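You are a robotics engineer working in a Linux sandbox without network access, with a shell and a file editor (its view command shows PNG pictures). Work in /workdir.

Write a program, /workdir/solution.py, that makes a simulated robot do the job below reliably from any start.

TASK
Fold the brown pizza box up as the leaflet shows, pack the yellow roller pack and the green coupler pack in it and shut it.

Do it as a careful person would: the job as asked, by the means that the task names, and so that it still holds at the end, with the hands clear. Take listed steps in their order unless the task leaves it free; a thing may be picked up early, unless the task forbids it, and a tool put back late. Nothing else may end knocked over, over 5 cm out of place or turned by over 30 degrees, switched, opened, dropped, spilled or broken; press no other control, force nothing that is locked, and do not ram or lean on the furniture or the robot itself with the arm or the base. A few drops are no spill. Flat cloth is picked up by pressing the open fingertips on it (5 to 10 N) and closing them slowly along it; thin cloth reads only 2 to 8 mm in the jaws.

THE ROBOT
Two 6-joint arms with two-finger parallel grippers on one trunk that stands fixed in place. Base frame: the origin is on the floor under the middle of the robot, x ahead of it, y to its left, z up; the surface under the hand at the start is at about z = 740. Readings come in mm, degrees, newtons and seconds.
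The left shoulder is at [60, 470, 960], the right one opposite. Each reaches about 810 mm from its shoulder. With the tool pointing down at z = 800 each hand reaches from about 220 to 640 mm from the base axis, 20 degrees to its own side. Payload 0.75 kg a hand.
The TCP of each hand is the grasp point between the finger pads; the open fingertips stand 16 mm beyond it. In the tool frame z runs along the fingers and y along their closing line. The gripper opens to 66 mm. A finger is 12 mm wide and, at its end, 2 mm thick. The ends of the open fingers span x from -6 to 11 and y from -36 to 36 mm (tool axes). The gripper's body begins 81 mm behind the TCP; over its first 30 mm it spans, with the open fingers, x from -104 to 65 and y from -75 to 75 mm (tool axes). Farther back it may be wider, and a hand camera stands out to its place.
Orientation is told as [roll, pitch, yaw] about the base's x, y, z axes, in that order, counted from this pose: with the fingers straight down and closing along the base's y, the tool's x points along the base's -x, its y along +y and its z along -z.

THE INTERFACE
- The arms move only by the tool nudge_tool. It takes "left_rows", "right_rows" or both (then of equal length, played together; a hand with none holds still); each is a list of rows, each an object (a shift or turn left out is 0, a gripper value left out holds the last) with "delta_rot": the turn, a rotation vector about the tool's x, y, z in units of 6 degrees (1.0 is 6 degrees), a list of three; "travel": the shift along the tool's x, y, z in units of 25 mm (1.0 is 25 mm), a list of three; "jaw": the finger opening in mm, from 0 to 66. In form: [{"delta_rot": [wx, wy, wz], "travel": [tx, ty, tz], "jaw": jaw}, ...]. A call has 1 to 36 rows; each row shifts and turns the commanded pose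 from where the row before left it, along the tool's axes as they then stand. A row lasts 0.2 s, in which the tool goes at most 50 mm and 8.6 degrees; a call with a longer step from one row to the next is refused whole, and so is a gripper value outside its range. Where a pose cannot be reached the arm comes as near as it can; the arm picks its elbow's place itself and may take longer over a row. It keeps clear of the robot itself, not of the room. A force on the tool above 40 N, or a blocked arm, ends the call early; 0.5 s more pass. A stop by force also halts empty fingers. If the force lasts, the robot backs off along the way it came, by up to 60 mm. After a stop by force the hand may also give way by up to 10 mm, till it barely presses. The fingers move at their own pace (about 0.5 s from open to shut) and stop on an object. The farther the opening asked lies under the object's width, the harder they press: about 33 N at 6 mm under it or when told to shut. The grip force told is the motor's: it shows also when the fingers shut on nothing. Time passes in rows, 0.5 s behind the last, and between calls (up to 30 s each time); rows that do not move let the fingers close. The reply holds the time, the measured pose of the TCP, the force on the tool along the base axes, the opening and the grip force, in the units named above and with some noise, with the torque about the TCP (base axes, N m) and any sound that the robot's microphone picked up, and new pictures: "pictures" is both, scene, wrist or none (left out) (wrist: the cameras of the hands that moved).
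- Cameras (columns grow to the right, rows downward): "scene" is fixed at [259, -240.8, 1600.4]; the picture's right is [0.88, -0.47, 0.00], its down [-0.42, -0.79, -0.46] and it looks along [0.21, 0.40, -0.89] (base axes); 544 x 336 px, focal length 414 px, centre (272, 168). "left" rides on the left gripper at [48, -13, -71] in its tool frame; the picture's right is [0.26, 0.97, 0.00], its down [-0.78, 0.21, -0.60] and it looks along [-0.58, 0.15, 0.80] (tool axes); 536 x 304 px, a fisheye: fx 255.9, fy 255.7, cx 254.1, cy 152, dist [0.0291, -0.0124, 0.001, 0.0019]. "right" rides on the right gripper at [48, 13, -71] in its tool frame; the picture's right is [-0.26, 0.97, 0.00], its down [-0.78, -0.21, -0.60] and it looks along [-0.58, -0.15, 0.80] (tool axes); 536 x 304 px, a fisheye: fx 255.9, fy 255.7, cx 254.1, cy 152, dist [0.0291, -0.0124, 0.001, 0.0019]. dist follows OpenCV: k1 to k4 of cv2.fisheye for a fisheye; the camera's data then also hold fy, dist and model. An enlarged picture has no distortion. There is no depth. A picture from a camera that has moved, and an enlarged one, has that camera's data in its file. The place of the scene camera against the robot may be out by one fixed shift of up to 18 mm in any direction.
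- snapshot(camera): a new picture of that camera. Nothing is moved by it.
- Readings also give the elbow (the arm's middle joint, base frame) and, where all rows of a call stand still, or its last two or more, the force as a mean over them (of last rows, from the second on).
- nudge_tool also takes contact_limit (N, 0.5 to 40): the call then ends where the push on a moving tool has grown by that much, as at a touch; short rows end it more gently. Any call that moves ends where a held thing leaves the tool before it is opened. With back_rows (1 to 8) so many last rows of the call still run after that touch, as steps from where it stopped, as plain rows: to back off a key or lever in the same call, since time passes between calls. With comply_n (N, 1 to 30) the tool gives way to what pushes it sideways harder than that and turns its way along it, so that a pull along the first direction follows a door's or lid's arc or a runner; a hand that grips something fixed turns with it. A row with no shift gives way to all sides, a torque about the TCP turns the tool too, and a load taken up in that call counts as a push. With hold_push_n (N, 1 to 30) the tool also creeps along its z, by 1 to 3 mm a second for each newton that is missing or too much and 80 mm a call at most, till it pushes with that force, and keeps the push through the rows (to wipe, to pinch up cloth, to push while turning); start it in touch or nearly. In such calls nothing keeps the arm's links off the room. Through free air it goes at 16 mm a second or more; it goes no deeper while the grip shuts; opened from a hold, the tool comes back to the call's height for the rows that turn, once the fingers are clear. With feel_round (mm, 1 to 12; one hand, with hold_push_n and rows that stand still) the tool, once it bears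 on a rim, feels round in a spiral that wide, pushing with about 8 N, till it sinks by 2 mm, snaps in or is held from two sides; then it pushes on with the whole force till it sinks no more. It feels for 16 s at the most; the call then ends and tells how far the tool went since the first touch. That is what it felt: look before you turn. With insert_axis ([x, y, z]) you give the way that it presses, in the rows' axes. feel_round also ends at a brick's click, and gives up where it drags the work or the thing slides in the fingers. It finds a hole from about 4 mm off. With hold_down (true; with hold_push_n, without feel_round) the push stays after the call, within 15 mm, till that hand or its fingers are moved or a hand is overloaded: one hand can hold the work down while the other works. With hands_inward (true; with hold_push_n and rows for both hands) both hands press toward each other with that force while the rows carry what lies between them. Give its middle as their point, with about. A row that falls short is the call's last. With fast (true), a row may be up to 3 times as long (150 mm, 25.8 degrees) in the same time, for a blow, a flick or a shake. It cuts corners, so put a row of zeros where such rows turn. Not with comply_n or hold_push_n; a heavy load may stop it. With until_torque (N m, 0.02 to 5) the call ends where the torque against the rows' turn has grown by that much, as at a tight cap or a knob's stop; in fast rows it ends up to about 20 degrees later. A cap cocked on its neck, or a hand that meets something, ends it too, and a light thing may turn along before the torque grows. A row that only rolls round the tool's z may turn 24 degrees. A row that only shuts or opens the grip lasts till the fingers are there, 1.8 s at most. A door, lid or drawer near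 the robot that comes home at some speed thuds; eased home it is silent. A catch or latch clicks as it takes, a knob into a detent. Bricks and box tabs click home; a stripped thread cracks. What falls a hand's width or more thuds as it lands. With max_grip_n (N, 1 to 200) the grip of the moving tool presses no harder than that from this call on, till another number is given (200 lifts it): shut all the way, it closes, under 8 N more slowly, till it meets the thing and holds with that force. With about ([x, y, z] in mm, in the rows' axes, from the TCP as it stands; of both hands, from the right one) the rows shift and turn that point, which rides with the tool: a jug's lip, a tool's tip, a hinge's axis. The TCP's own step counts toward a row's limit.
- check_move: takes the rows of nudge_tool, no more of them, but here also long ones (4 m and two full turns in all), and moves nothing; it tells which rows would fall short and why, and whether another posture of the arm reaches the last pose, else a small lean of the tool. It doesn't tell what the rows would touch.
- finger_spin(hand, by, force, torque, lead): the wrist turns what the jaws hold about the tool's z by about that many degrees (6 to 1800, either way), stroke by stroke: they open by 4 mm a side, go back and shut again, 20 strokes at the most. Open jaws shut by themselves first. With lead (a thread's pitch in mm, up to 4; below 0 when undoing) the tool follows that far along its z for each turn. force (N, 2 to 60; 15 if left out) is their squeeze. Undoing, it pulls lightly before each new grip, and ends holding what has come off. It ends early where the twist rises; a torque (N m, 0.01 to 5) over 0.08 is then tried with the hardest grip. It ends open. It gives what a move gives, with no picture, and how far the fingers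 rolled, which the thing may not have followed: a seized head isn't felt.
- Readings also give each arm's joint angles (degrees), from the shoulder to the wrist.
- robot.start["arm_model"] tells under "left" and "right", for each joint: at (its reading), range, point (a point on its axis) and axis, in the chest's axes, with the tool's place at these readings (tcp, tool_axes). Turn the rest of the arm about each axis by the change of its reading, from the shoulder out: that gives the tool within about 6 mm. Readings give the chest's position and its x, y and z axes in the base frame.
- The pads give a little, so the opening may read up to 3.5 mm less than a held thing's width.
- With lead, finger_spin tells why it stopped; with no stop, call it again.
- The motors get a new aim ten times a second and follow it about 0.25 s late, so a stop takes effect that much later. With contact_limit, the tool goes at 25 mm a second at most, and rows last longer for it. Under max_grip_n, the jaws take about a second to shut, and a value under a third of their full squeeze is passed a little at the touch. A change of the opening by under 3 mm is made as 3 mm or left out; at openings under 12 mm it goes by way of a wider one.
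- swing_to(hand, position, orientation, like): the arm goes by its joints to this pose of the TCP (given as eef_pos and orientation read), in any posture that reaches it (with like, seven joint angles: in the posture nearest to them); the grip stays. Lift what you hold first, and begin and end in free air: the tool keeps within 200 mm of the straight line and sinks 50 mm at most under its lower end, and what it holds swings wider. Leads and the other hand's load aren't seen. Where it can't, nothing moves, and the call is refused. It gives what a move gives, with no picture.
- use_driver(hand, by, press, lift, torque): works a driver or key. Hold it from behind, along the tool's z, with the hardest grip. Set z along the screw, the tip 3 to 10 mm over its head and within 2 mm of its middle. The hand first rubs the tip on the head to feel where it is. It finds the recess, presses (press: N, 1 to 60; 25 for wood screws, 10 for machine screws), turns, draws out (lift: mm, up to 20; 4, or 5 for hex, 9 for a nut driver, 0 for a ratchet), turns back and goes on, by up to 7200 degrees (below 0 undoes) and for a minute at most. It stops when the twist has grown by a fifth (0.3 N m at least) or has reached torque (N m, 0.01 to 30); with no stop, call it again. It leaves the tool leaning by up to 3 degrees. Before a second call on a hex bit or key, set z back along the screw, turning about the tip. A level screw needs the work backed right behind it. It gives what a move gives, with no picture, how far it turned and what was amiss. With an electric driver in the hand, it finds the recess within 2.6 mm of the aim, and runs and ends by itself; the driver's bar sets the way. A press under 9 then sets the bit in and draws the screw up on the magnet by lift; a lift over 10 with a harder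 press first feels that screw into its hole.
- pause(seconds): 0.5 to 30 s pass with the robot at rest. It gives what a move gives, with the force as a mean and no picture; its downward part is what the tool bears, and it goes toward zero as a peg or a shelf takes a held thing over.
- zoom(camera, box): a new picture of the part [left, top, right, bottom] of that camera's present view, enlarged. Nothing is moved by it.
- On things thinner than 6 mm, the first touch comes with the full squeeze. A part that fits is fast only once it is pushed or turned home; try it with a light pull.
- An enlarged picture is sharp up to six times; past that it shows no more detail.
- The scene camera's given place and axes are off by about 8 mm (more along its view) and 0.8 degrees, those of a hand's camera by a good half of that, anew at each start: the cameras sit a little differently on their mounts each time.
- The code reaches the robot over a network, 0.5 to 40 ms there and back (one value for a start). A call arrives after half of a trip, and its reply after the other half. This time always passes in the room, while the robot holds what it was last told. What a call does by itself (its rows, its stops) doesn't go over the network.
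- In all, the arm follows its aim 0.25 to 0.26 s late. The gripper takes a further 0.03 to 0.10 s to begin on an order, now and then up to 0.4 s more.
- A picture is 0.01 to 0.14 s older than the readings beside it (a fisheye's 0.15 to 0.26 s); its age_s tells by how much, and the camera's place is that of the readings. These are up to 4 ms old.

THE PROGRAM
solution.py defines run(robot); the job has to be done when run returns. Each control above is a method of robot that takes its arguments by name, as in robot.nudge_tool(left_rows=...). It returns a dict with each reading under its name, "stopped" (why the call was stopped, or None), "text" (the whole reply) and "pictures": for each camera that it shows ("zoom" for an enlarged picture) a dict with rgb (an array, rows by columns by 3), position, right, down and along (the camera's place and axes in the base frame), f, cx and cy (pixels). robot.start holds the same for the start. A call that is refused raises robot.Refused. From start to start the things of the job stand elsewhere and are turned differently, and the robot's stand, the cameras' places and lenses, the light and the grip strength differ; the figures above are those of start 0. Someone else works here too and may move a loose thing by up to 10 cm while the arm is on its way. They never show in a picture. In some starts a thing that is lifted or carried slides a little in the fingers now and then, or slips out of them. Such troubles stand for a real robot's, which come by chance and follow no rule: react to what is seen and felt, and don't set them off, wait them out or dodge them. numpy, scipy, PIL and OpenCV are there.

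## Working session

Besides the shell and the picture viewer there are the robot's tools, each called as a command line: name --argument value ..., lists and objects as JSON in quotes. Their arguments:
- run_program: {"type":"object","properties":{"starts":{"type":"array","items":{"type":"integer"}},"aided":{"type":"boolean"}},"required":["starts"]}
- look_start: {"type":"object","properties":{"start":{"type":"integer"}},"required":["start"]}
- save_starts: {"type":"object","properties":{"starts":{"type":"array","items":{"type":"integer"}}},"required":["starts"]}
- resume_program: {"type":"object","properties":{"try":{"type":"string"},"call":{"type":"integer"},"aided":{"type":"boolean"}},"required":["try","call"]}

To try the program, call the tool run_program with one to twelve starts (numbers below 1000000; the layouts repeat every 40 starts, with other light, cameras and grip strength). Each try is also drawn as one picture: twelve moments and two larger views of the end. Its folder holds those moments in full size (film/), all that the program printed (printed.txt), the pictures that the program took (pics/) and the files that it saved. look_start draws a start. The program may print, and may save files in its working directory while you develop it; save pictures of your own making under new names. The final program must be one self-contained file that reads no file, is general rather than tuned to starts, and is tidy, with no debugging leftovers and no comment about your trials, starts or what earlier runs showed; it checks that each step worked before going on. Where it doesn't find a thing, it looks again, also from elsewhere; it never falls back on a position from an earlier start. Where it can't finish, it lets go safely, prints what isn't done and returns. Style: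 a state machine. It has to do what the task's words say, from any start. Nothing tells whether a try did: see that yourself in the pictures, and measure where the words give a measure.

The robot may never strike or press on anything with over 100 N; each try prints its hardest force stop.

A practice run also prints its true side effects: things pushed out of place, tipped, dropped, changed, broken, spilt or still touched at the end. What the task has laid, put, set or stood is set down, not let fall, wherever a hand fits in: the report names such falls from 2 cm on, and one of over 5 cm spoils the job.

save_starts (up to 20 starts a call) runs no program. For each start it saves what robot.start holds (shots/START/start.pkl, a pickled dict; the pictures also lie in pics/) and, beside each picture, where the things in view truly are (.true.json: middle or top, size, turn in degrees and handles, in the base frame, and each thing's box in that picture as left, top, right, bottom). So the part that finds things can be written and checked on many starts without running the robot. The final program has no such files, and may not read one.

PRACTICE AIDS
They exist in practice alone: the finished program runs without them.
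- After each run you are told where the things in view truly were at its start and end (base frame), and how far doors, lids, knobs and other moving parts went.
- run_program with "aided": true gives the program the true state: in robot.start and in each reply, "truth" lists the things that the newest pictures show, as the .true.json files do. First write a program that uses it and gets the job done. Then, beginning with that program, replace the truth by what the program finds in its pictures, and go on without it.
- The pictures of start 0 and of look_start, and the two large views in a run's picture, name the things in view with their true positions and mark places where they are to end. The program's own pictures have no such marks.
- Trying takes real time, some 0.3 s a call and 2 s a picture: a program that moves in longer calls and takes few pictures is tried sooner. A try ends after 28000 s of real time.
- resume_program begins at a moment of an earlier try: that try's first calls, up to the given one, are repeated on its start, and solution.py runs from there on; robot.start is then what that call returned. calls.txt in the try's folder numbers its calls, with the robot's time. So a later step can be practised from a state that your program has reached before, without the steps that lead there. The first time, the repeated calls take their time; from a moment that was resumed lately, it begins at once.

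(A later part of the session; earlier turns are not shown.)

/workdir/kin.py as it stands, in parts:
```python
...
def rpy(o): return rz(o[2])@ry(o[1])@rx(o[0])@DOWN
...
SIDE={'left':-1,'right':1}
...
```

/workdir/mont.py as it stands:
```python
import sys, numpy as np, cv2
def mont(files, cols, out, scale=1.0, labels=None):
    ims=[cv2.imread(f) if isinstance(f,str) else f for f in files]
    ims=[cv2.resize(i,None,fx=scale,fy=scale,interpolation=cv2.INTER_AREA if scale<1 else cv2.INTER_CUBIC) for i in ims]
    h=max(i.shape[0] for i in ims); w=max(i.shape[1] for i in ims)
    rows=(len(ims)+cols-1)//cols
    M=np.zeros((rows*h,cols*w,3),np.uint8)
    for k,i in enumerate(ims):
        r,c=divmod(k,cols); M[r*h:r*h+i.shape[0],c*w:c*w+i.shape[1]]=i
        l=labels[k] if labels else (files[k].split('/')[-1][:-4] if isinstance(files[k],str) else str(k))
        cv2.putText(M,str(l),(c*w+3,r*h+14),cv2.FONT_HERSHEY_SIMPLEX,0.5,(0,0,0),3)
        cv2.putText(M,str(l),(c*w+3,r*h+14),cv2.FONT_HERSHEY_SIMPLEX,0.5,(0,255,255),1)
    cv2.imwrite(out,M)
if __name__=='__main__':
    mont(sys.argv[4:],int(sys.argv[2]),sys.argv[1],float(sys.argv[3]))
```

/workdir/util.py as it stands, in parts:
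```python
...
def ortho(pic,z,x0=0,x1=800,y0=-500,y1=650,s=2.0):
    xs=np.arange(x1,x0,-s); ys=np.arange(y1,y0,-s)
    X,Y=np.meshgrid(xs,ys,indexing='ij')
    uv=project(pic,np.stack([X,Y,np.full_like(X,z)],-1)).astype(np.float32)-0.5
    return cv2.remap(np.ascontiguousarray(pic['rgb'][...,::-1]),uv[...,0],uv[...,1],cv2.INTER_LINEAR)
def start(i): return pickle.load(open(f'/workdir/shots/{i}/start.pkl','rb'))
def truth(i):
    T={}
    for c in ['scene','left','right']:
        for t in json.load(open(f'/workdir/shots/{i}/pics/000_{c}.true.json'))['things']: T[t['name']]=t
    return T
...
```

resume_program --try "012_start6" --call 73 --aided true

```text
start 6: the program ran to its end; ended at 190 s after 45 calls; force stops 0; side effects: spares box is still touched; picture: runs/014_start6/film.png
truly, at the start (base frame, mm): brown pizza box middle [380.0, 126.0, 741.0], turned -5.0 degrees; yellow roller pack middle [556.0, -203.0, 757.0], turned 99.0 degrees; brown pizza box inside top [381.0, 128.0, 743.0], turned -5.0 degrees; green coupler pack middle [447.0, -221.0, 757.0], turned 99.0 degrees; brown pizza box back wall middle [390.0, 234.0, 741.0], turned to -0.0 degrees (shut 90.0, open 0.0); brown pizza box left back ear middle [272.0, 244.0, 741.0], turned to 0.0 degrees (shut 90.0, open 0.0); brown pizza box left side middle [263.0, 136.0, 741.0], turned to -0.0 degrees (shut 90.0, open 0.0); brown pizza box right back ear middle [507.0, 224.0, 741.0], turned to 0.0 degrees (shut 90.0, open 0.0); brown pizza box right side middle [498.0, 117.0, 741.0], turned to 0.0 degrees (shut 90.0, open 0.0); brown pizza box lid middle [398.0, 337.0, 741.0], turned to 0.0 degrees (shut 90.0, open 0.0); brown pizza box front wall middle [371.0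, 19.0, 741.0], turned to -0.0 degrees (shut 90.0, open 0.0); brown pizza box left lid wing middle [291.0, 349.0, 741.0], turned to 0.0 degrees (shut 90.0, open 0.0); brown pizza box left front ear middle [254.0, 29.0, 741.0], turned to -0.0 degrees (shut 90.0, open 0.0); brown pizza box right lid wing middle [506.0, 331.0, 741.0], turned to 0.0 degrees (shut 90.0, open 0.0); brown pizza box wall top middle [369.0, -11.0, 741.0], turned to -0.0 degrees (shut 90.0, open 0.0); brown pizza box right front ear middle [489.0, 9.0, 741.0], turned to -0.0 degrees (shut 90.0, open 0.0)
truly, at the end (base frame, mm): brown pizza box middle [369.0, 144.0, 741.0], turned -5.0 degrees; yellow roller pack middle [556.0, -203.0, 757.0], turned 99.0 degrees; brown pizza box inside top [370.0, 145.0, 743.0], turned -5.0 degrees; green coupler pack middle [447.0, -221.0, 757.0], turned 99.0 degrees; brown pizza box right side middle [477.0, 134.0, 762.0], turned to 51.7 degrees (shut 90.0, open 0.0); brown pizza box right back ear middle [487.0, 241.0, 762.0], turned to 0.0 degrees (shut 90.0, open 0.0); brown pizza box front wall middle [360.0, 36.0, 742.0], turned to 0.0 degrees (shut 90.0, open 0.0); brown pizza box wall top middle [357.0, 6.0, 742.0], turned to -0.0 degrees (shut 90.0, open 0.0); brown pizza box left side middle [252.0, 154.0, 742.0], turned to 0.0 degrees (shut 90.0, open 0.0); brown pizza box left front ear middle [242.0, 47.0, 742.0], turned to 0.0 degrees (shut 90.0, open 0.0); brown pizza box inner wall middle [354.0, -23.0, 742.0], turned to -0.0 degrees (shut 90.0, open 0.0); brown pizza box back wall middle [379.0, 252.0, 741.0], turned to 0.0 degrees (shut 90.0, open 0.0); brown pizza box right front ear middle [467.0, 27.0, 762.0], turned to 0.0 degrees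 (shut 90.0, open 0.0); brown pizza box right lid wing middle [496.0, 348.0, 742.0], turned to 0.0 degrees (shut 90.0, open 0.0); brown pizza box left back ear middle [262.0, 262.0, 742.0], turned to 0.0 degrees (shut 90.0, open 0.0); brown pizza box lid middle [389.0, 354.0, 742.0], turned to -0.0 degrees (shut 90.0, open 0.0)
truly, parts that move: brown pizza box back wall turns from 90 (shut) to 0 (open) degrees: -0 at the start, -0 to -0 on the way, 0 at the end; brown pizza box left back ear turns from 90 (shut) to 0 (open) degrees: 0 at the start, 0 to 0 on the way, 0 at the end; brown pizza box left side turns from 90 (shut) to 0 (open) degrees: -0 at the start, -0 to -0 on the way, 0 at the end; brown pizza box right back ear turns from 90 (shut) to 0 (open) degrees: 0 at the start, 0 to 0 on the way, 0 at the end; brown pizza box right side turns from 90 (shut) to 0 (open) degrees: 0 at the start, 0 to 90.2 on the way, 51.7 at the end; brown pizza box lid turns from 90 (shut) to 0 (open) degrees: 0 at the start, 0 to 0 on the way, -0 at the end; brown pizza box front wall turns from 90 (shut) to 0 (open) degrees: -0 at the start, -0 to -0 on the way, 0 at the end; brown pizza box left lid wing turns from 90 (shut) to 0 (open) degrees: 0 at the start, 0 to 0 on the way, 0 at the end
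```

```bash
cd /workdir; cut -c1-200 $(ls -d runs/* | tail -1)/log.txt
```

```text
2 90 A [94.3 44.6 40.4] F [13.7 -6.3 -6.5] 65.9 ([371.0, 140.0, 741.0], -6.0, 0) {'right side': 88.3}
4 free A [138.5  43.    8. ] F [-9.   3.6  4.8] 65.8 ([371.0, 141.0, 741.0], -6.0, 0) {'right side': 43.1}
6 90 A [93.7 44.5 39.7] F [14.1 -6.2 -6.8] 65.9 ([371.0, 141.0, 741.0], -6.0, 0) {'right side': 88.9}
8 wait A [93.2 44.9 40.2] F [10.3 -3.5 -6.6] 65.9 ([371.0, 141.0, 741.0], -6.0, 0) {'right side': 89.3}
10 free A [138.7  43.1   9.3] F [-8.6  2.9  3.3] 65.8 ([371.0, 141.0, 741.0], -6.0, 0) {'right side': 50.6}
12 90 A [94.4 45.1 39.1] F [13.4 -5.5 -6.3] 65.9 ([371.0, 141.0, 741.0], -6.0, 0) {'right side': 88.3}
14 wait A [93.6 46.1 42.7] F [ 5.7 -1.1 -3.7] 65.9 ([371.0, 142.0, 741.0], -6.0, 0) {'right side': 89.0}
16 free A [139.5  43.    8.6] F [-6.9  2.9  2.8] 65.8 ([371.0, 142.0, 741.0], -6.0, 0) {'right side': 51.4}
21 grip A [92.5 46.1 31.9] F [-0.6  0.7  3.7] 2.1 ([371.0, 142.0, 741.0], -6.0, 0) {'right side': 90.2}
25 free A [138.1  42.2   8.4] F [-8.   3.9  2.7] 65.4 ([371.0, 142.0, 741.0], -6.0, 0) {'right side': 51.7}
30 grip A [92.  48.6 10.5] F [-6.   3.9  3.4] 2.1 ([370.0, 142.0, 741.0], -6.0, 0) {'right side': 89.4}
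34 free A [140.1  42.2   9.4] F [-5.9  2.3  3.9] 65.8 ([370.0, 143.0, 741.0], -6.0, 0) {'right side': 51.7}
39 grip A [90.7 47.8  7.3] F [-5.   2.5  2.8] 2.1 ([370.0, 143.0, 741.0], -5.0, 0) {'right side': 88.7}
41 press A [90.7 47.8  7.2] F [-6.1  0.3 27.9] 2.1 ([370.0, 143.0, 741.0], -5.0, 0) {'right side': 88.9}
45 free A [140.2  41.9   8.8] F [-9.9  3.3  3.2] 65.9 ([369.0, 144.0, 741.0], -5.0, 0) {'right side': 51.7}
```

```bash
cd /workdir; python3 - <<'E'
from util import *
ims=[]
for i in range(40):
    s=start(i); o=ortho(s['pictures']['scene'],740,x0=50,x1=800,y0=-450,y1=700,s=3.0)
    for x in (183,): cv2.line(o,(0,int((800-x)/3)),(400,int((800-x)/3)),(0,0,255),1)
    for x in (300,400,500,600): cv2.line(o,(0,int((800-x)/3)),(8,int((800-x)/3)),(0,255,0),1)
    cv2.circle(o,(int(700/3),int((800-380)/3)),2,(0,0,255),-1)
    ims.append(o)
mont(ims[:20],5,'view/a.png'); mont(ims[20:],5,'view/b.png',labels=list(range(20,40)))
E
```

```text
(no output)
```

View /workdir/view/a.png

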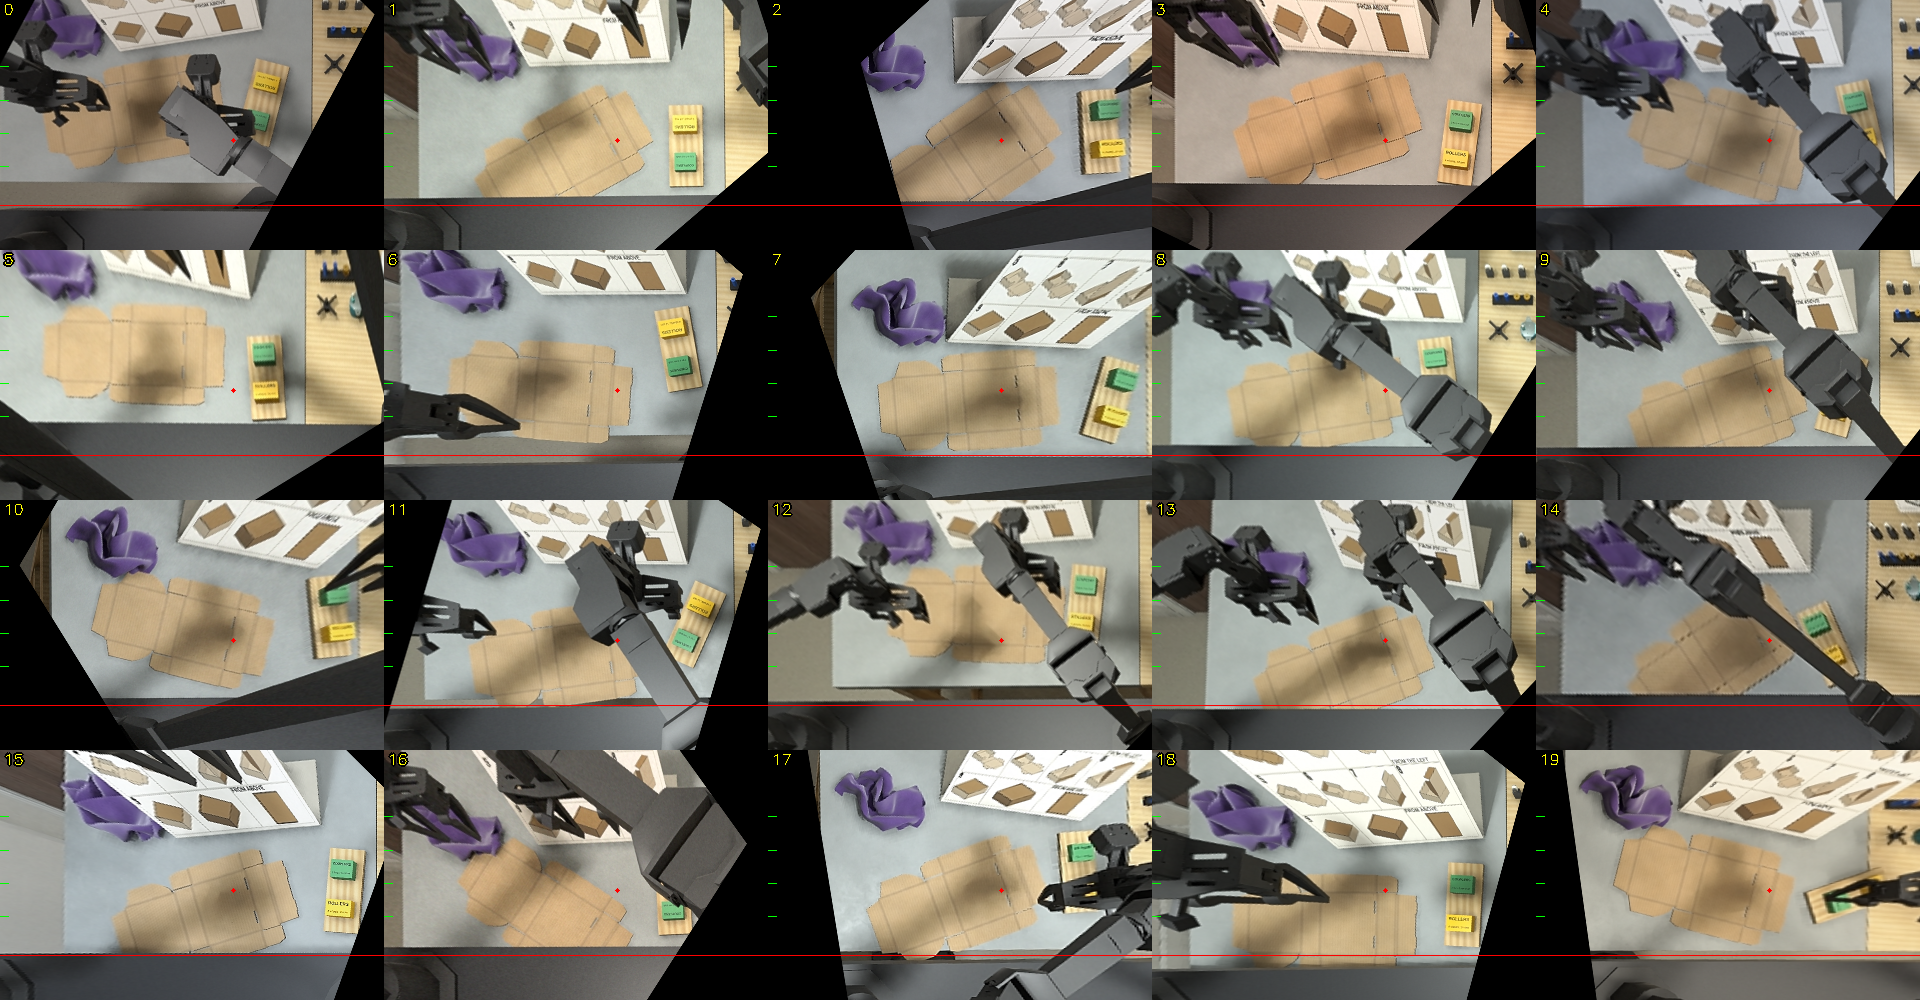

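View /workdir/view/b.png

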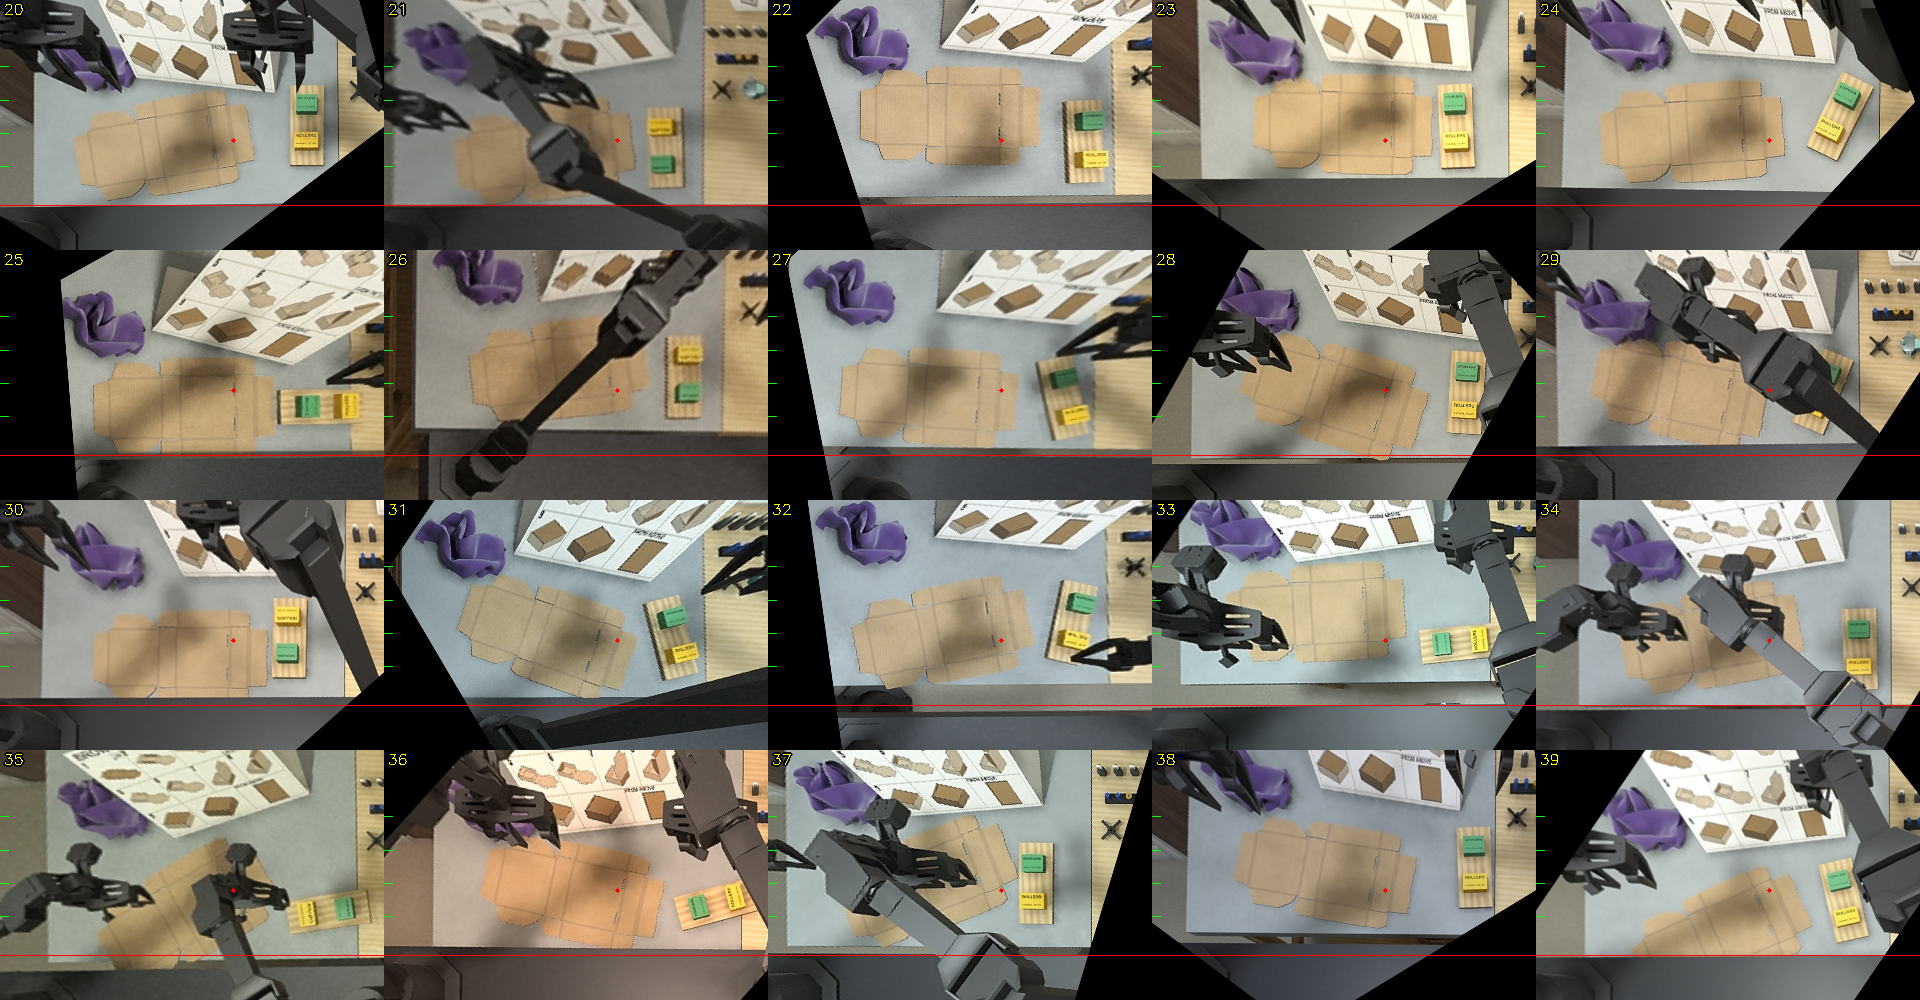

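```bash
cd /workdir; cat t3.py; echo ------; cat t4.py; echo -----; cat t5.py; echo ----; cat t6.py; echo; cat runs/005_start6/solution.py; python3 -c "
from util import *
s=start(6); print({k:(v if k!='rgb' else v.shape) for k,v in s['pictures']['left'].items()}); print([k for k in s]); print(s['left_eef_pos'],s['left_orientation'],s['left_joint angles'])"
```

```text
from fitlib import *
import fitlib
from scipy.sparse import lil_matrix
np.set_printoptions(precision=2,suppress=True,linewidth=200)
data=pickle.load(open('cal6.pkl','rb'))
B=rz(-4.7); o=np.array([380.3,126.3,740])
H=HALF.copy()
for d in data: d['pic']=loadpic(d['f'])
for it in range(3):
    P,T,I=samples(outline(H)); i=I[:,0].astype(int)
    for d in data: d['x'],d['ok'],d['e'],d['n'],s=fitcam(d['pic'],d['h'],P@B.T+o,T@B.T,d['x']); d['J']=s.jac
    # linear BA
    nH=2*len(H); A=np.zeros((nH,nH)); b=np.zeros(nH); res=[]
    def W(dx):
        poly=outline(H+dx.reshape(-1,2)*np.c_[H[:,0]>0,np.ones(len(H))])
        return np.c_[poly[i]+(np.roll(poly,-1,0)[i]-poly[i])*I[:,1:],P[:,2]]@B.T+o
    Ws=[W(np.eye(nH)[k]*0.1) for k in range(nH)]; W0=W(np.zeros(nH))
    for d in data:
        f=lambda x,W: ((project(moved(d['pic'],x),W[d['ok']])-d['e'][d['ok']])*d['n'][d['ok']]).sum(1)
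        r=f(d['x'],W0); w=1/np.sqrt(1+(r/0.3)**2); res.append(r)
        Jc=np.array([(f(d['x']+np.eye(6)[k]*0.01,W0)-r)/0.01 for k in range(6)]).T*w[:,None]
        Jh=np.array([(f(d['x'],Wk)-r)/0.1 for Wk in Ws]).T*w[:,None]
        Q=np.eye(len(r))-Jc@np.linalg.pinv(Jc); A+=Jh.T@Q@Jh; b-=Jh.T@Q@(r*w)
    A+=np.eye(nH)*0.03
    def con(c,v):
        global A,b
        r=np.zeros(nH)
        for k,x in c: r[k]=x
        A+=100*np.outer(r,r); b+=100*r*(v-r@H.ravel())
    con([(22,1)],144.9); con([(24,1)],144.9)
    for a,c in ((7,16),(8,15),(9,14),(10,13),(11,12)): con([(2*a+1,1),(2*c+1,1)],0); con([(2*a,1),(2*c,-1)],0)
    H=H+np.linalg.solve(A,b).reshape(-1,2)*np.c_[H[:,0]>0,np.ones(len(H))]
    print(np.median(abs(np.concatenate(res))))
print(np.round(H,1).tolist())
P,T,I=samples(outline(H))
for d in data:
    d['x'],d['ok'],d['e'],d['n'],s=fitcam(d['pic'],d['h'],P@B.T+o,T@B.T,d['x']); d['J']=s.jac
    d['q']=ik(d['h'],d['p'],d['R']); pic=d['pic']
    d['tau']=jac(d['h'],d['q']).T@np.r_[np.array(d['rr'][d['h']+'_contact_force'])/1000,d['rr'][d['h']+'_moment']]
pickle.dump((H,data),open('cal6b.pkl','wb'))
------
from fitlib import *
np.set_printoptions(precision=2,suppress=True,linewidth=220)
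H,data=pickle.load(open('cal6b.pkl','rb'))
def grav(h,q):
    p,R,ax,pts=fk(h,q,True)
    ms=[(0.8,pts[1]*0.3+pts[2]*0.7,2),(0.7,pts[2]*0.5+pts[3]*0.5,4),(0.9,pts[3]+R[:,2]*85,6)]
    t=np.zeros(6)
    for m,c,k in ms: t[:k]+=np.cross(ax[:k],c-pts[:k])@[0,0,-9.81*m]/1000
    return t
o=np.array([380.3,126.3,740])
rec=pickle.load(open('runs/005_start6/rec.pkl','rb'))
snaps=[r for r in rec if r['what']=='snapshot'][2:]
for d,s in zip(data,snaps):
    h=d['h']; c=s['cmd'][h]; d['dq']=ik(h,*c)-d['q']
for mode in ['','t','g','d','s','gs','gsS','gsH']:
    A=[];b=[];raw=[]
    for d in data:
        h=d['h']; p,R,ax,pts=fk(h,d['q'],True); c=d['pic']['position']; g=grav(h,d['q'])
        J=np.vstack([np.cross(ax,c-pts).T*D,ax.T])
        cols={'box':np.c_[np.eye(6)[:,:2],np.r_[np.cross([0,0,1],c-o)*D,0,0,1]]}
        for hh in SIDE:
            k=float(hh==h); n=hh[0]
            cols.update({n+'off':J[:,:5]*k,n+'mp':np.vstack([R,0*R])*k,n+'mr':np.vstack([0*R,R])*k})
            if 'S' in mode: cols[n+'S']=k*J*(d['q']-[50,20,90,0,50,50])/100
            if 'H' in mode: cols[n+'Hs']=k*J*np.sin(d['q']*D); cols[n+'Hc']=k*J*np.cos(d['q']*D)
        if 't' in mode: cols['t']=J*d['tau']
        if 'd' in mode: cols['d']=J*d['dq']
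        if 's' in mode: cols['s']=J*np.tanh(d['tau']/[.3,1,1,.1,.5,.02])
        if 'g' in mode: cols['g']=(J*g)[:,1:5]
        M=np.hstack(list(cols.values())); L=np.linalg.cholesky(np.linalg.inv(np.linalg.inv(d['J'].T@d['J'])*0.2**2*4+np.diag([.5,.5,.5,.1,.1,.1])**2)).T
        A.append(L@M); b.append(L@d['x']); raw.append((M,d['x'],R))
    A=np.vstack(A); b=np.concatenate(b); w=np.ones(len(b))
    for it in range(5):
        P=np.eye(A.shape[1])*0.02; P[0,0]=P[1,1]=10
        x=np.linalg.solve((A.T*w)@A+P,(A.T*w)@b); w=1/(1+((A@x-b)/2)**2)
    E=np.array([y-M@x for M,y,R in raw]); k=0; out=[]
    for n,v in cols.items(): out.append(f'{n}{x[k:k+v.shape[1]]}'); k+=v.shape[1]
    print(mode,'chi',round(np.mean((A@x-b)**2),2),'rms',np.sqrt((E[:22]**2).mean(0)),np.sqrt((E[22:]**2).mean(0)),'\n   ',*out)
    if mode=='': E0=E
for d,e in list(zip(data,E0))[::2]:
    h=d['h']; p,R,ax,pts=fk(h,d['q'],True); c=d['pic']['position'];J=np.vstack([np.cross(ax,c-pts).T*D,ax.T])
    print(h[0],np.linalg.solve(J,e),d['tau'],d['dq'])
-----
from fitlib import *
np.set_printoptions(precision=2,suppress=True,linewidth=220)
for run,h,sl in (('005','left',slice(26,48)),('006','right',slice(0,30))):
  rec=pickle.load(open(f'runs/{run}_start6/rec.pkl','rb')); q0=0
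  for r in rec[sl]:
    if r['what']!='nudge_tool': continue
    rr=r['r']; p=np.array(rr[h+'_eef_pos']); R=rpy(rr[h+'_orientation']); q=ik(h,p,R)
    w=np.r_[rr[h+'_contact_force'],rr[h+'_moment']]; J=jac(h,q)*np.array([1e-3]*3+[1]*3)[:,None]
    print(r['n'],np.round(q-q0,1),'dq',ik(h,*r['cmd'][h])-q,'w',w,'tau',J.T@w); q0=q
----
from fitlib import *
import sys
np.set_printoptions(precision=2,suppress=True,linewidth=220)
def grav(h,q):
    p,R,ax,pts=fk(h,q,True)
    ms=[(0.8,pts[1]*0.3+pts[2]*0.7,2),(0.7,pts[2]*0.5+pts[3]*0.5,4),(0.9,pts[3]+R[:,2]*85,6)]
    t=np.zeros(6)
    for m,c,k in ms: t[:k]+=np.cross(ax[:k],c-pts[:k])@[0,0,-9.81*m]/1000
    return t
out=pickle.load(open(sys.argv[1]+'/fric.pkl','rb'))
for h in SIDE:
    O=[o for o in out if o[0]==h]; S=np.array([o[2] for o in O]); E=np.array([o[3]-o[4] for o in O]); G=np.array([grav(h,o[3]) for o in O])
    for j in range(1,5):
        A=np.c_[np.ones(len(O)),S[:,j],G[:,j]-G[:,j].mean(),S[:,j]*(G[:,j]-G[:,j].mean())]; x=np.linalg.lstsq(A,E[:,j],rcond=None)[0]; print(h,j,x,np.std(E[:,j]-A@x).round(2),G[:,j].mean().round(2),G[:,j].std().round(2))

import sys; sys.path.insert(0,'/workdir')
from dev import *
def run(robot):
    g=Rig(robot); g.scene=robot.start['pictures']['scene']
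    rng=np.random.default_rng(1)
    g.go(left=(np.array([300,420,1100.]),rz(-20)@DOWN),right=(np.array([300,-300,1050.]),rz(20)@DOWN))
    for P in ([380,0,741],[380,130,741],[390,260,741],[400,380,741]): g.look(P,130)
    # gripper shape
    P=np.array([330,-130,1000.])
    for yaw in (0,-90,90):
        for jaw in (66,0):
            g.go(right=(P,rz(yaw-15)@ry(0)@rx(-42)@DOWN if 0 else rz(-12)@rx(-35)@rz(yaw)@DOWN,jaw)); g.grip('right',jaw)
            p,R=g.pose('right'); g.look(p-R[:,2]*60,110); log(g.n,yaw,jaw,g.q('right'))
            if yaw==0: g.snap('right')
    g.go(right=(np.array([300,-300,1050.]),rz(20)@DOWN,66))
    c=np.array([380,126,741.])
    for h in ('left','right'):
        k=0
        while k<22:
            yaw=rng.uniform(-130,130)+SIDE[h]*40; tilt=rng.uniform(0,50); az=SIDE[h]*rng.uniform(20,110)
            R=rz(az)@ry(-tilt)@rz(-az)@rz(yaw)@DOWN
            along=R@np.array([-0.58,-0.15*SIDE[h],0.8])
            if along[2]>-0.6: continue
            tgt=c+np.r_[rng.uniform(-40,40),rng.uniform(-80,80)-SIDE[h]*50,0]
            cam=tgt-along*rng.uniform(230,330); p=cam-R@np.array([48,13*SIDE[h],-71])
            q=ik(h,p,R)
            if q is None or (q<LO+15).any() or (q>HI-8).any() or q[4]<15 or p[2]<850 or p[0]<240 or p[0]>450: continue
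            q0=g.q(h); way=[fk(h,q0+(q-q0)*t) for t in np.linspace(0,1,8)[1:]]
            if min(w[0][2] for w in way)<840 or max(w[0][0] for w in way)>470 or min(w[0][0] for w in way)<230: continue
            g.go(**{h:way},mm=40,deg=8); g.settle(h,p,R,1); g.snap(h); log(g.n,h,p,g.q(h),g.err(h,p,R)); k+=1
        q=ik(h,np.array([300,-350*SIDE[h],1080.]),rz(20*SIDE[h])@DOWN); q0=g.q(h)
        g.go(**{h:[fk(h,q0+(q-q0)*t) for t in np.linspace(0,1,8)[1:]]},mm=40,deg=8)
    g.save()
{'position': array([ 327.1,  180.4, 1094.2]), 'right': array([-0.2526,  0.9675,  0.0125]), 'down': array([0.7843, 0.1972, 0.5882]), 'along': array([ 0.5667,  0.1584, -0.8086]), 'f': 255.9, 'cx': 254.1, 'cy': 152.0, 'fy': 255.7, 'dist': array([ 0.0291, -0.0124,  0.001 ,  0.0019]), 'model': 'fisheye', 'age_s': 0.2, 'rgb': (304, 536, 3)}
['stopped', 'text', 'time', 'left_eef_pos', 'left_orientation', 'left_contact_force', 'left_moment', 'left_finger_gap', 'left_grasp_force', 'left_joint angles', 'left_elbow', 'right_eef_pos', 'right_orientation', 'right_contact_force', 'right_moment', 'right_finger_gap', 'right_grasp_force', 'right_joint angles', 'right_elbow', 'chest position', 'chest axes', 'pictures', 'arm_model']
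[370.1, 192.1, 1028.5] [0.5, 0.7, -0.2] [41.8, 11.9, 0.0, 80.6, 0.1, 88.4, 41.6]
```

```bash
cd /workdir; python3 t4.py 2>&1 | cut -c1-330 | head -18; python3 mont.py view/a.png 3 1.0 runs/005_start6/pics/0{09,13,18,21,25,28}_zoom.png runs/005_start6/pics/010_right.png runs/005_start6/pics/014_right.png runs/009_start6/pics/015_left.png; ls runs/005_start6/pics | head -50 | tr '\n' ' '; python3 -c "
from util import *
from kin import *
for i in range(6):
  s=start(i)
  for h in SIDE:
    p=s['pictures'][h]; R=rpy(s[h+'_orientation']); print(i,h,(R.T@(p['position']-s[h+'_eef_pos'])).round(1),(R.T@p['along']).round(3),(R.T@p['right']).round(3),p['f'],p['cx'],p['cy'],p['rgb'].shape)
  p=s['pictures']['scene']; print(p['position'],p['f'],p['cx'],p['cy'],p['rgb'].shape,p.get('model'))
"
```

```text
 chi 6.61 rms [1.53 1.01 0.8  0.21 0.29 0.5 ] [0.67 0.7  2.93 0.3  0.21 0.12] 
    box[-0.03  0.61  0.98] loff[ 0.09 -0.53  0.77  0.56 -1.47] lmp[  9.63  -0.69 -15.65] lmr[-0.38 -0.52  0.4 ] roff[-1.58  0.13 -0.43  3.05  2.7 ] rmp[-6.1  -4.21 -0.33] rmr[-0.13 -1.08 -1.88]
t chi 6.32 rms [1.56 1.1  0.82 0.21 0.3  0.51] [0.72 0.76 2.7  0.28 0.19 0.11] 
    box[-0.15  0.58  0.96] loff[ 0.07 -0.51  0.73  0.58 -1.42] lmp[  9.61  -0.56 -15.64] lmr[-0.38 -0.53  0.42] roff[-1.59  0.14 -0.48  3.08  2.72] rmp[-6.   -4.31 -0.42] rmr[-0.14 -1.07 -1.93] t[ 0.03  0.05 -0.02  0.26 -0.   -0.26]
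g chi 6.43 rms [1.47 0.98 0.81 0.2  0.3  0.5 ] [0.68 0.69 2.87 0.29 0.21 0.12] 
    box[-0.06  0.6   0.99] loff[ 0.05 -0.32  0.16  0.6  -1.49] lmp[  9.86  -0.65 -15.87] lmr[-0.39 -0.54  0.47] roff[-1.58  0.39 -1.08  3.05  2.71] rmp[-6.05 -4.16 -0.47] rmr[-0.13 -1.08 -1.87] g[-0.03  0.19 -0.   -0.22]
d chi 3.98 rms [1.42 0.92 1.07 0.19 0.3  0.47] [0.55 0.64 1.28 0.22 0.18 0.11] 
    box[-0.38  0.45  0.94] loff[-0.   -0.31  0.66  0.63 -1.54] lmp[  9.77  -0.42 -16.51] lmr[-0.34 -0.5   0.48] roff[-1.6   0.02 -0.44  3.11  2.69] rmp[-6.02 -4.64  0.34] rmr[-0.15 -1.05 -1.94] d[-0.29 -0.29 -0.21 -0.34 -0.12 -0.27]
s chi 6.52 rms [1.59 1.12 0.88 0.21 0.3  0.51] [0.7  0.75 2.75 0.3  0.21 0.11] 
    box[-0.15  0.56  0.98] loff[ 0.07 -0.55  0.74  0.57 -1.43] lmp[  9.65  -0.52 -15.51] lmr[-0.39 -0.51  0.43] roff[-1.58  0.14 -0.48  3.06  2.71] rmp[-5.99 -4.2  -0.48] rmr[-0.12 -1.07 -1.9 ] s[ 0.02  0.1  -0.07  0.05  0.05 -0.02]
gs chi 6.28 rms [1.53 1.09 0.91 0.2  0.31 0.51] [0.73 0.75 2.63 0.29 0.21 0.1 ] 
    box[-0.15  0.53  0.98] loff[ 0.04 -0.38  0.06  0.59 -1.46] lmp[  9.88  -0.5  -15.68] lmr[-0.4  -0.51  0.47] roff[-1.58  0.36 -1.22  3.06  2.72] rmp[-5.96 -4.16 -0.48] rmr[-0.13 -1.06 -1.9 ] s[ 0.02  0.09 -0.09  0.05  0.07 -0.03] g[-0.03  0.21  0.09 -0.18]
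gsS chi 6.22 rms [1.34 1.01 0.64 0.22 0.32 0.51] [0.74 0.63 2.61 0.27 0.21 0.1 ] 
    box[-0.05  0.36  0.79] loff[ 0.1  -0.21  0.2   0.51 -1.45] lmp[  9.48  -1.15 -15.3 ] lmr[-0.4  -0.51  0.19] lS[ 0.29  0.94 -0.17  0.22 -1.13 -0.02] roff[-1.56  1.16 -1.47  3.16  2.56] rmp[-5.04 -4.64 -2.24] rmr[-0.13 -1.04 -2.22] rS[-0.82 -1.12 -0.66 -0.41  0.24 -0.07] s[-0.01  0.13 -0.1   0.06  0.06 -0.04] g[-0.07  0.22 -0.
gsH chi 5.67 rms [1.22 1.02 0.62 0.21 0.31 0.48] [0.68 0.59 2.55 0.27 0.19 0.11] 
    box[-0.07  0.32  0.78] loff[-0.27 -0.67  0.13  0.54 -3.06] lmp[  9.14  -1.02 -14.5 ] lmr[-0.4  -0.51  0.14] lHs[ 0.49  0.2   0.17 -0.28  0.99  0.02] lHc[ 0.05 -0.23 -0.05 -0.07  1.57  0.17] roff[-0.47  0.12 -0.81  2.75  1.61] rmp[-5.31 -4.71 -1.57] rmr[-0.15 -1.02 -2.23] rHs[-1.21 -0.78 -0.44 -0.59  0.88  0.02] rHc[-0.3   0.
l [ 0.02 -0.09  0.19 -0.1  -0.09  0.  ] [0.29 0.44 3.07 0.11 2.16 0.03] [-0.13  0.5  -0.36  0.19 -0.63 -0.02]
l [ 0.05 -0.44  0.59  0.3  -0.16 -0.38] [ 0.4   0.48  2.61 -0.12  1.4   0.02] [-0.21  0.52 -0.64 -0.29 -0.08  0.38]
000_left.json 000_left.png 000_right.json 000_right.png 000_scene.json 000_scene.png 002_zoom.json 002_zoom.png 003_zoom.json 003_zoom.png 004_zoom.json 004_zoom.png 005_zoom.json 005_zoom.png 009_zoom.json 009_zoom.png 010_right.json 010_right.png 013_zoom.json 013_zoom.png 014_right.json 014_right.png 018_zoom.json 018_zoom.png 021_zoom.json 021_zoom.png 025_zoom.json 025_zoom.png 028_zoom.json 028_zoom.png 033_left.json 033_left.png 037_left.json 037_left.png 041_left.json 041_left.png 045_left.json 045_left.png 048_left.json 048_left.png 052_left.json 052_left.png 055_left.json 055_left.png 059_left.json 059_left.png 062_left.json 062_left.png 066_left.json 066_left.png 0 left [ 48.5 -12.9 -70.9] [-0.575  0.152  0.804] [0.256 0.967 0.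   ] 255.9 254.1 152.0 (304, 536, 3)
0 right [ 47.9  12.  -71.2] [-0.575 -0.152  0.804] [-0.255  0.967  0.   ] 255.9 254.1 152.0 (304, 536, 3)
[ 259.  -240.8 1600.4] 414.1 272.0 168.0 (336, 544, 3) None
1 left [ 47.6 -12.4 -71.1] [-0.577  0.152  0.803] [0.256 0.967 0.001] 255.9 254.1 152.0 (304, 536, 3)
1 right [ 48.2  13.2 -71. ] [-0.576 -0.154  0.803] [-0.257  0.966  0.001] 255.9 254.1 152.0 (304, 536, 3)
[ -92.1 -348.7 1503.5] 426.6 272.0 168.0 (336, 544, 3) None
2 left [ 48.7 -12.5 -70.9] [-0.577  0.153  0.802] [ 0.256  0.967 -0.   ] 255.9 254.1 152.0 (304, 536, 3)
2 right [ 48.8  12.8 -71.1] [-0.577 -0.152  0.802] [-0.256  0.967 -0.   ] 255.9 254.1 152.0 (304, 536, 3)
[  91.4  736.6 1341.6] 461.6 272.0 168.0 (336, 544, 3) None
3 left [ 47.4 -12.5 -70.9] [-0.576  0.153  0.803] [ 0.255  0.967 -0.001] 255.9 254.1 152.0 (304, 536, 3)
3 right [ 47.7  13.5 -71.1] [-0.576 -0.152  0.803] [-0.257  0.966 -0.001] 255.9 254.1 152.0 (304, 536, 3)
[-116.8 -401.3 1442.4] 452.6 272.0 168.0 (336, 544, 3) None
4 left [ 48.5 -12.9 -70.7] [-0.576  0.153  0.803] [ 0.256  0.967 -0.   ] 255.9 254.1 152.0 (304, 536, 3)
4 right [ 48.5  12.4 -71.2] [-0.578 -0.151  0.802] [-0.255  0.967 -0.001] 255.9 254.1 152.0 (304, 536, 3)
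[ -86.6 -616.9 1800.5] 461.6 272.0 168.0 (336, 544, 3) None
5 left [ 47.5 -12.7 -71.1] [-0.578  0.153  0.802] [ 0.256  0.967 -0.   ] 255.9 254.1 152.0 (304, 536, 3)
5 right [ 47.7  13.2 -71.1] [-0.577 -0.152  0.802] [-0.256  0.967 -0.002] 255.9 254.1 152.0 (304, 536, 3)
[-445.2 -362.7 1536.4] 461.6 272.0 168.0 (336, 544, 3) None
```

View /workdir/view/a.png

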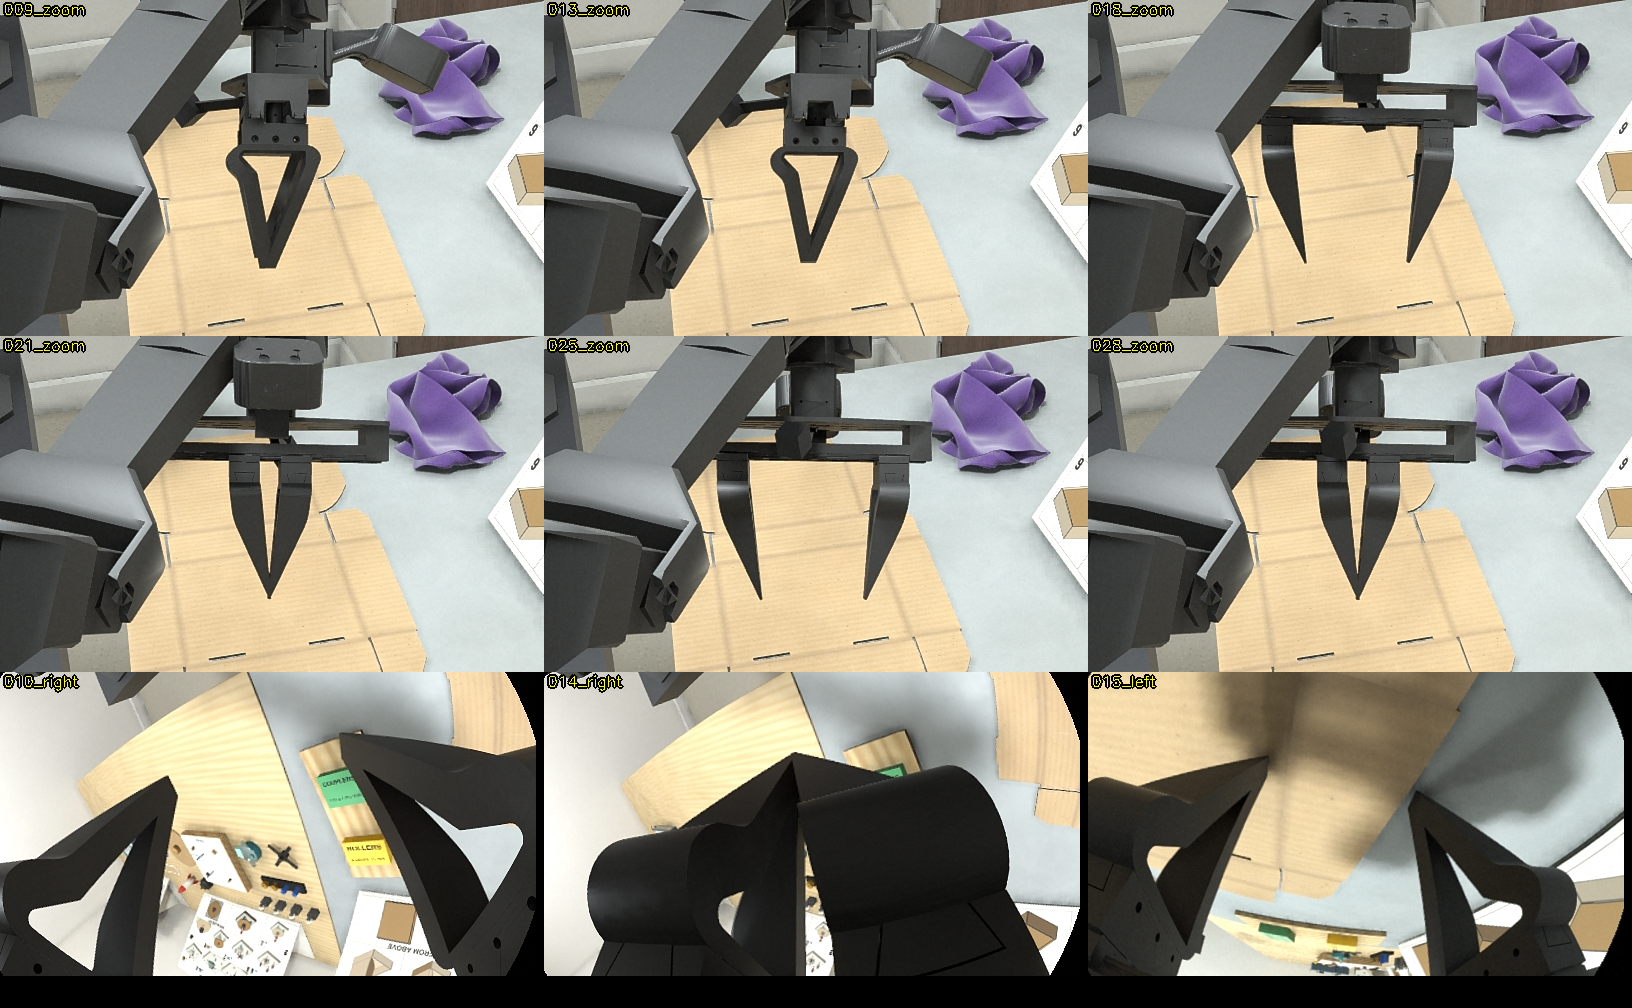

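```bash
cd /workdir; ls runs/012_start6/pics | grep png | tr '\n' ' '; python3 mont.py view/a.png 3 1.0 $(ls runs/012_start6/pics/*zoom.png | sed -n '2p;5p;9p;13p;14p;15p'); python3 -c "
from util import *
print(set(truth(i)['brown pizza box']['centre'][2] for i in range(40)))
print(set(tuple(np.round(start(i)['chest position'])) for i in range(40)))"
```

```text
077_zoom.png 081_zoom.png 090_zoom.png 092_zoom.png 095_zoom.png 097_zoom.png 100_zoom.png 102_zoom.png 105_zoom.png 107_zoom.png 110_zoom.png 112_zoom.png 115_zoom.png 117_zoom.png 120_zoom.png 123_zoom.png {741.0, 742.0}
{(np.float64(-0.0), np.float64(0.0), np.float64(960.0))}
```

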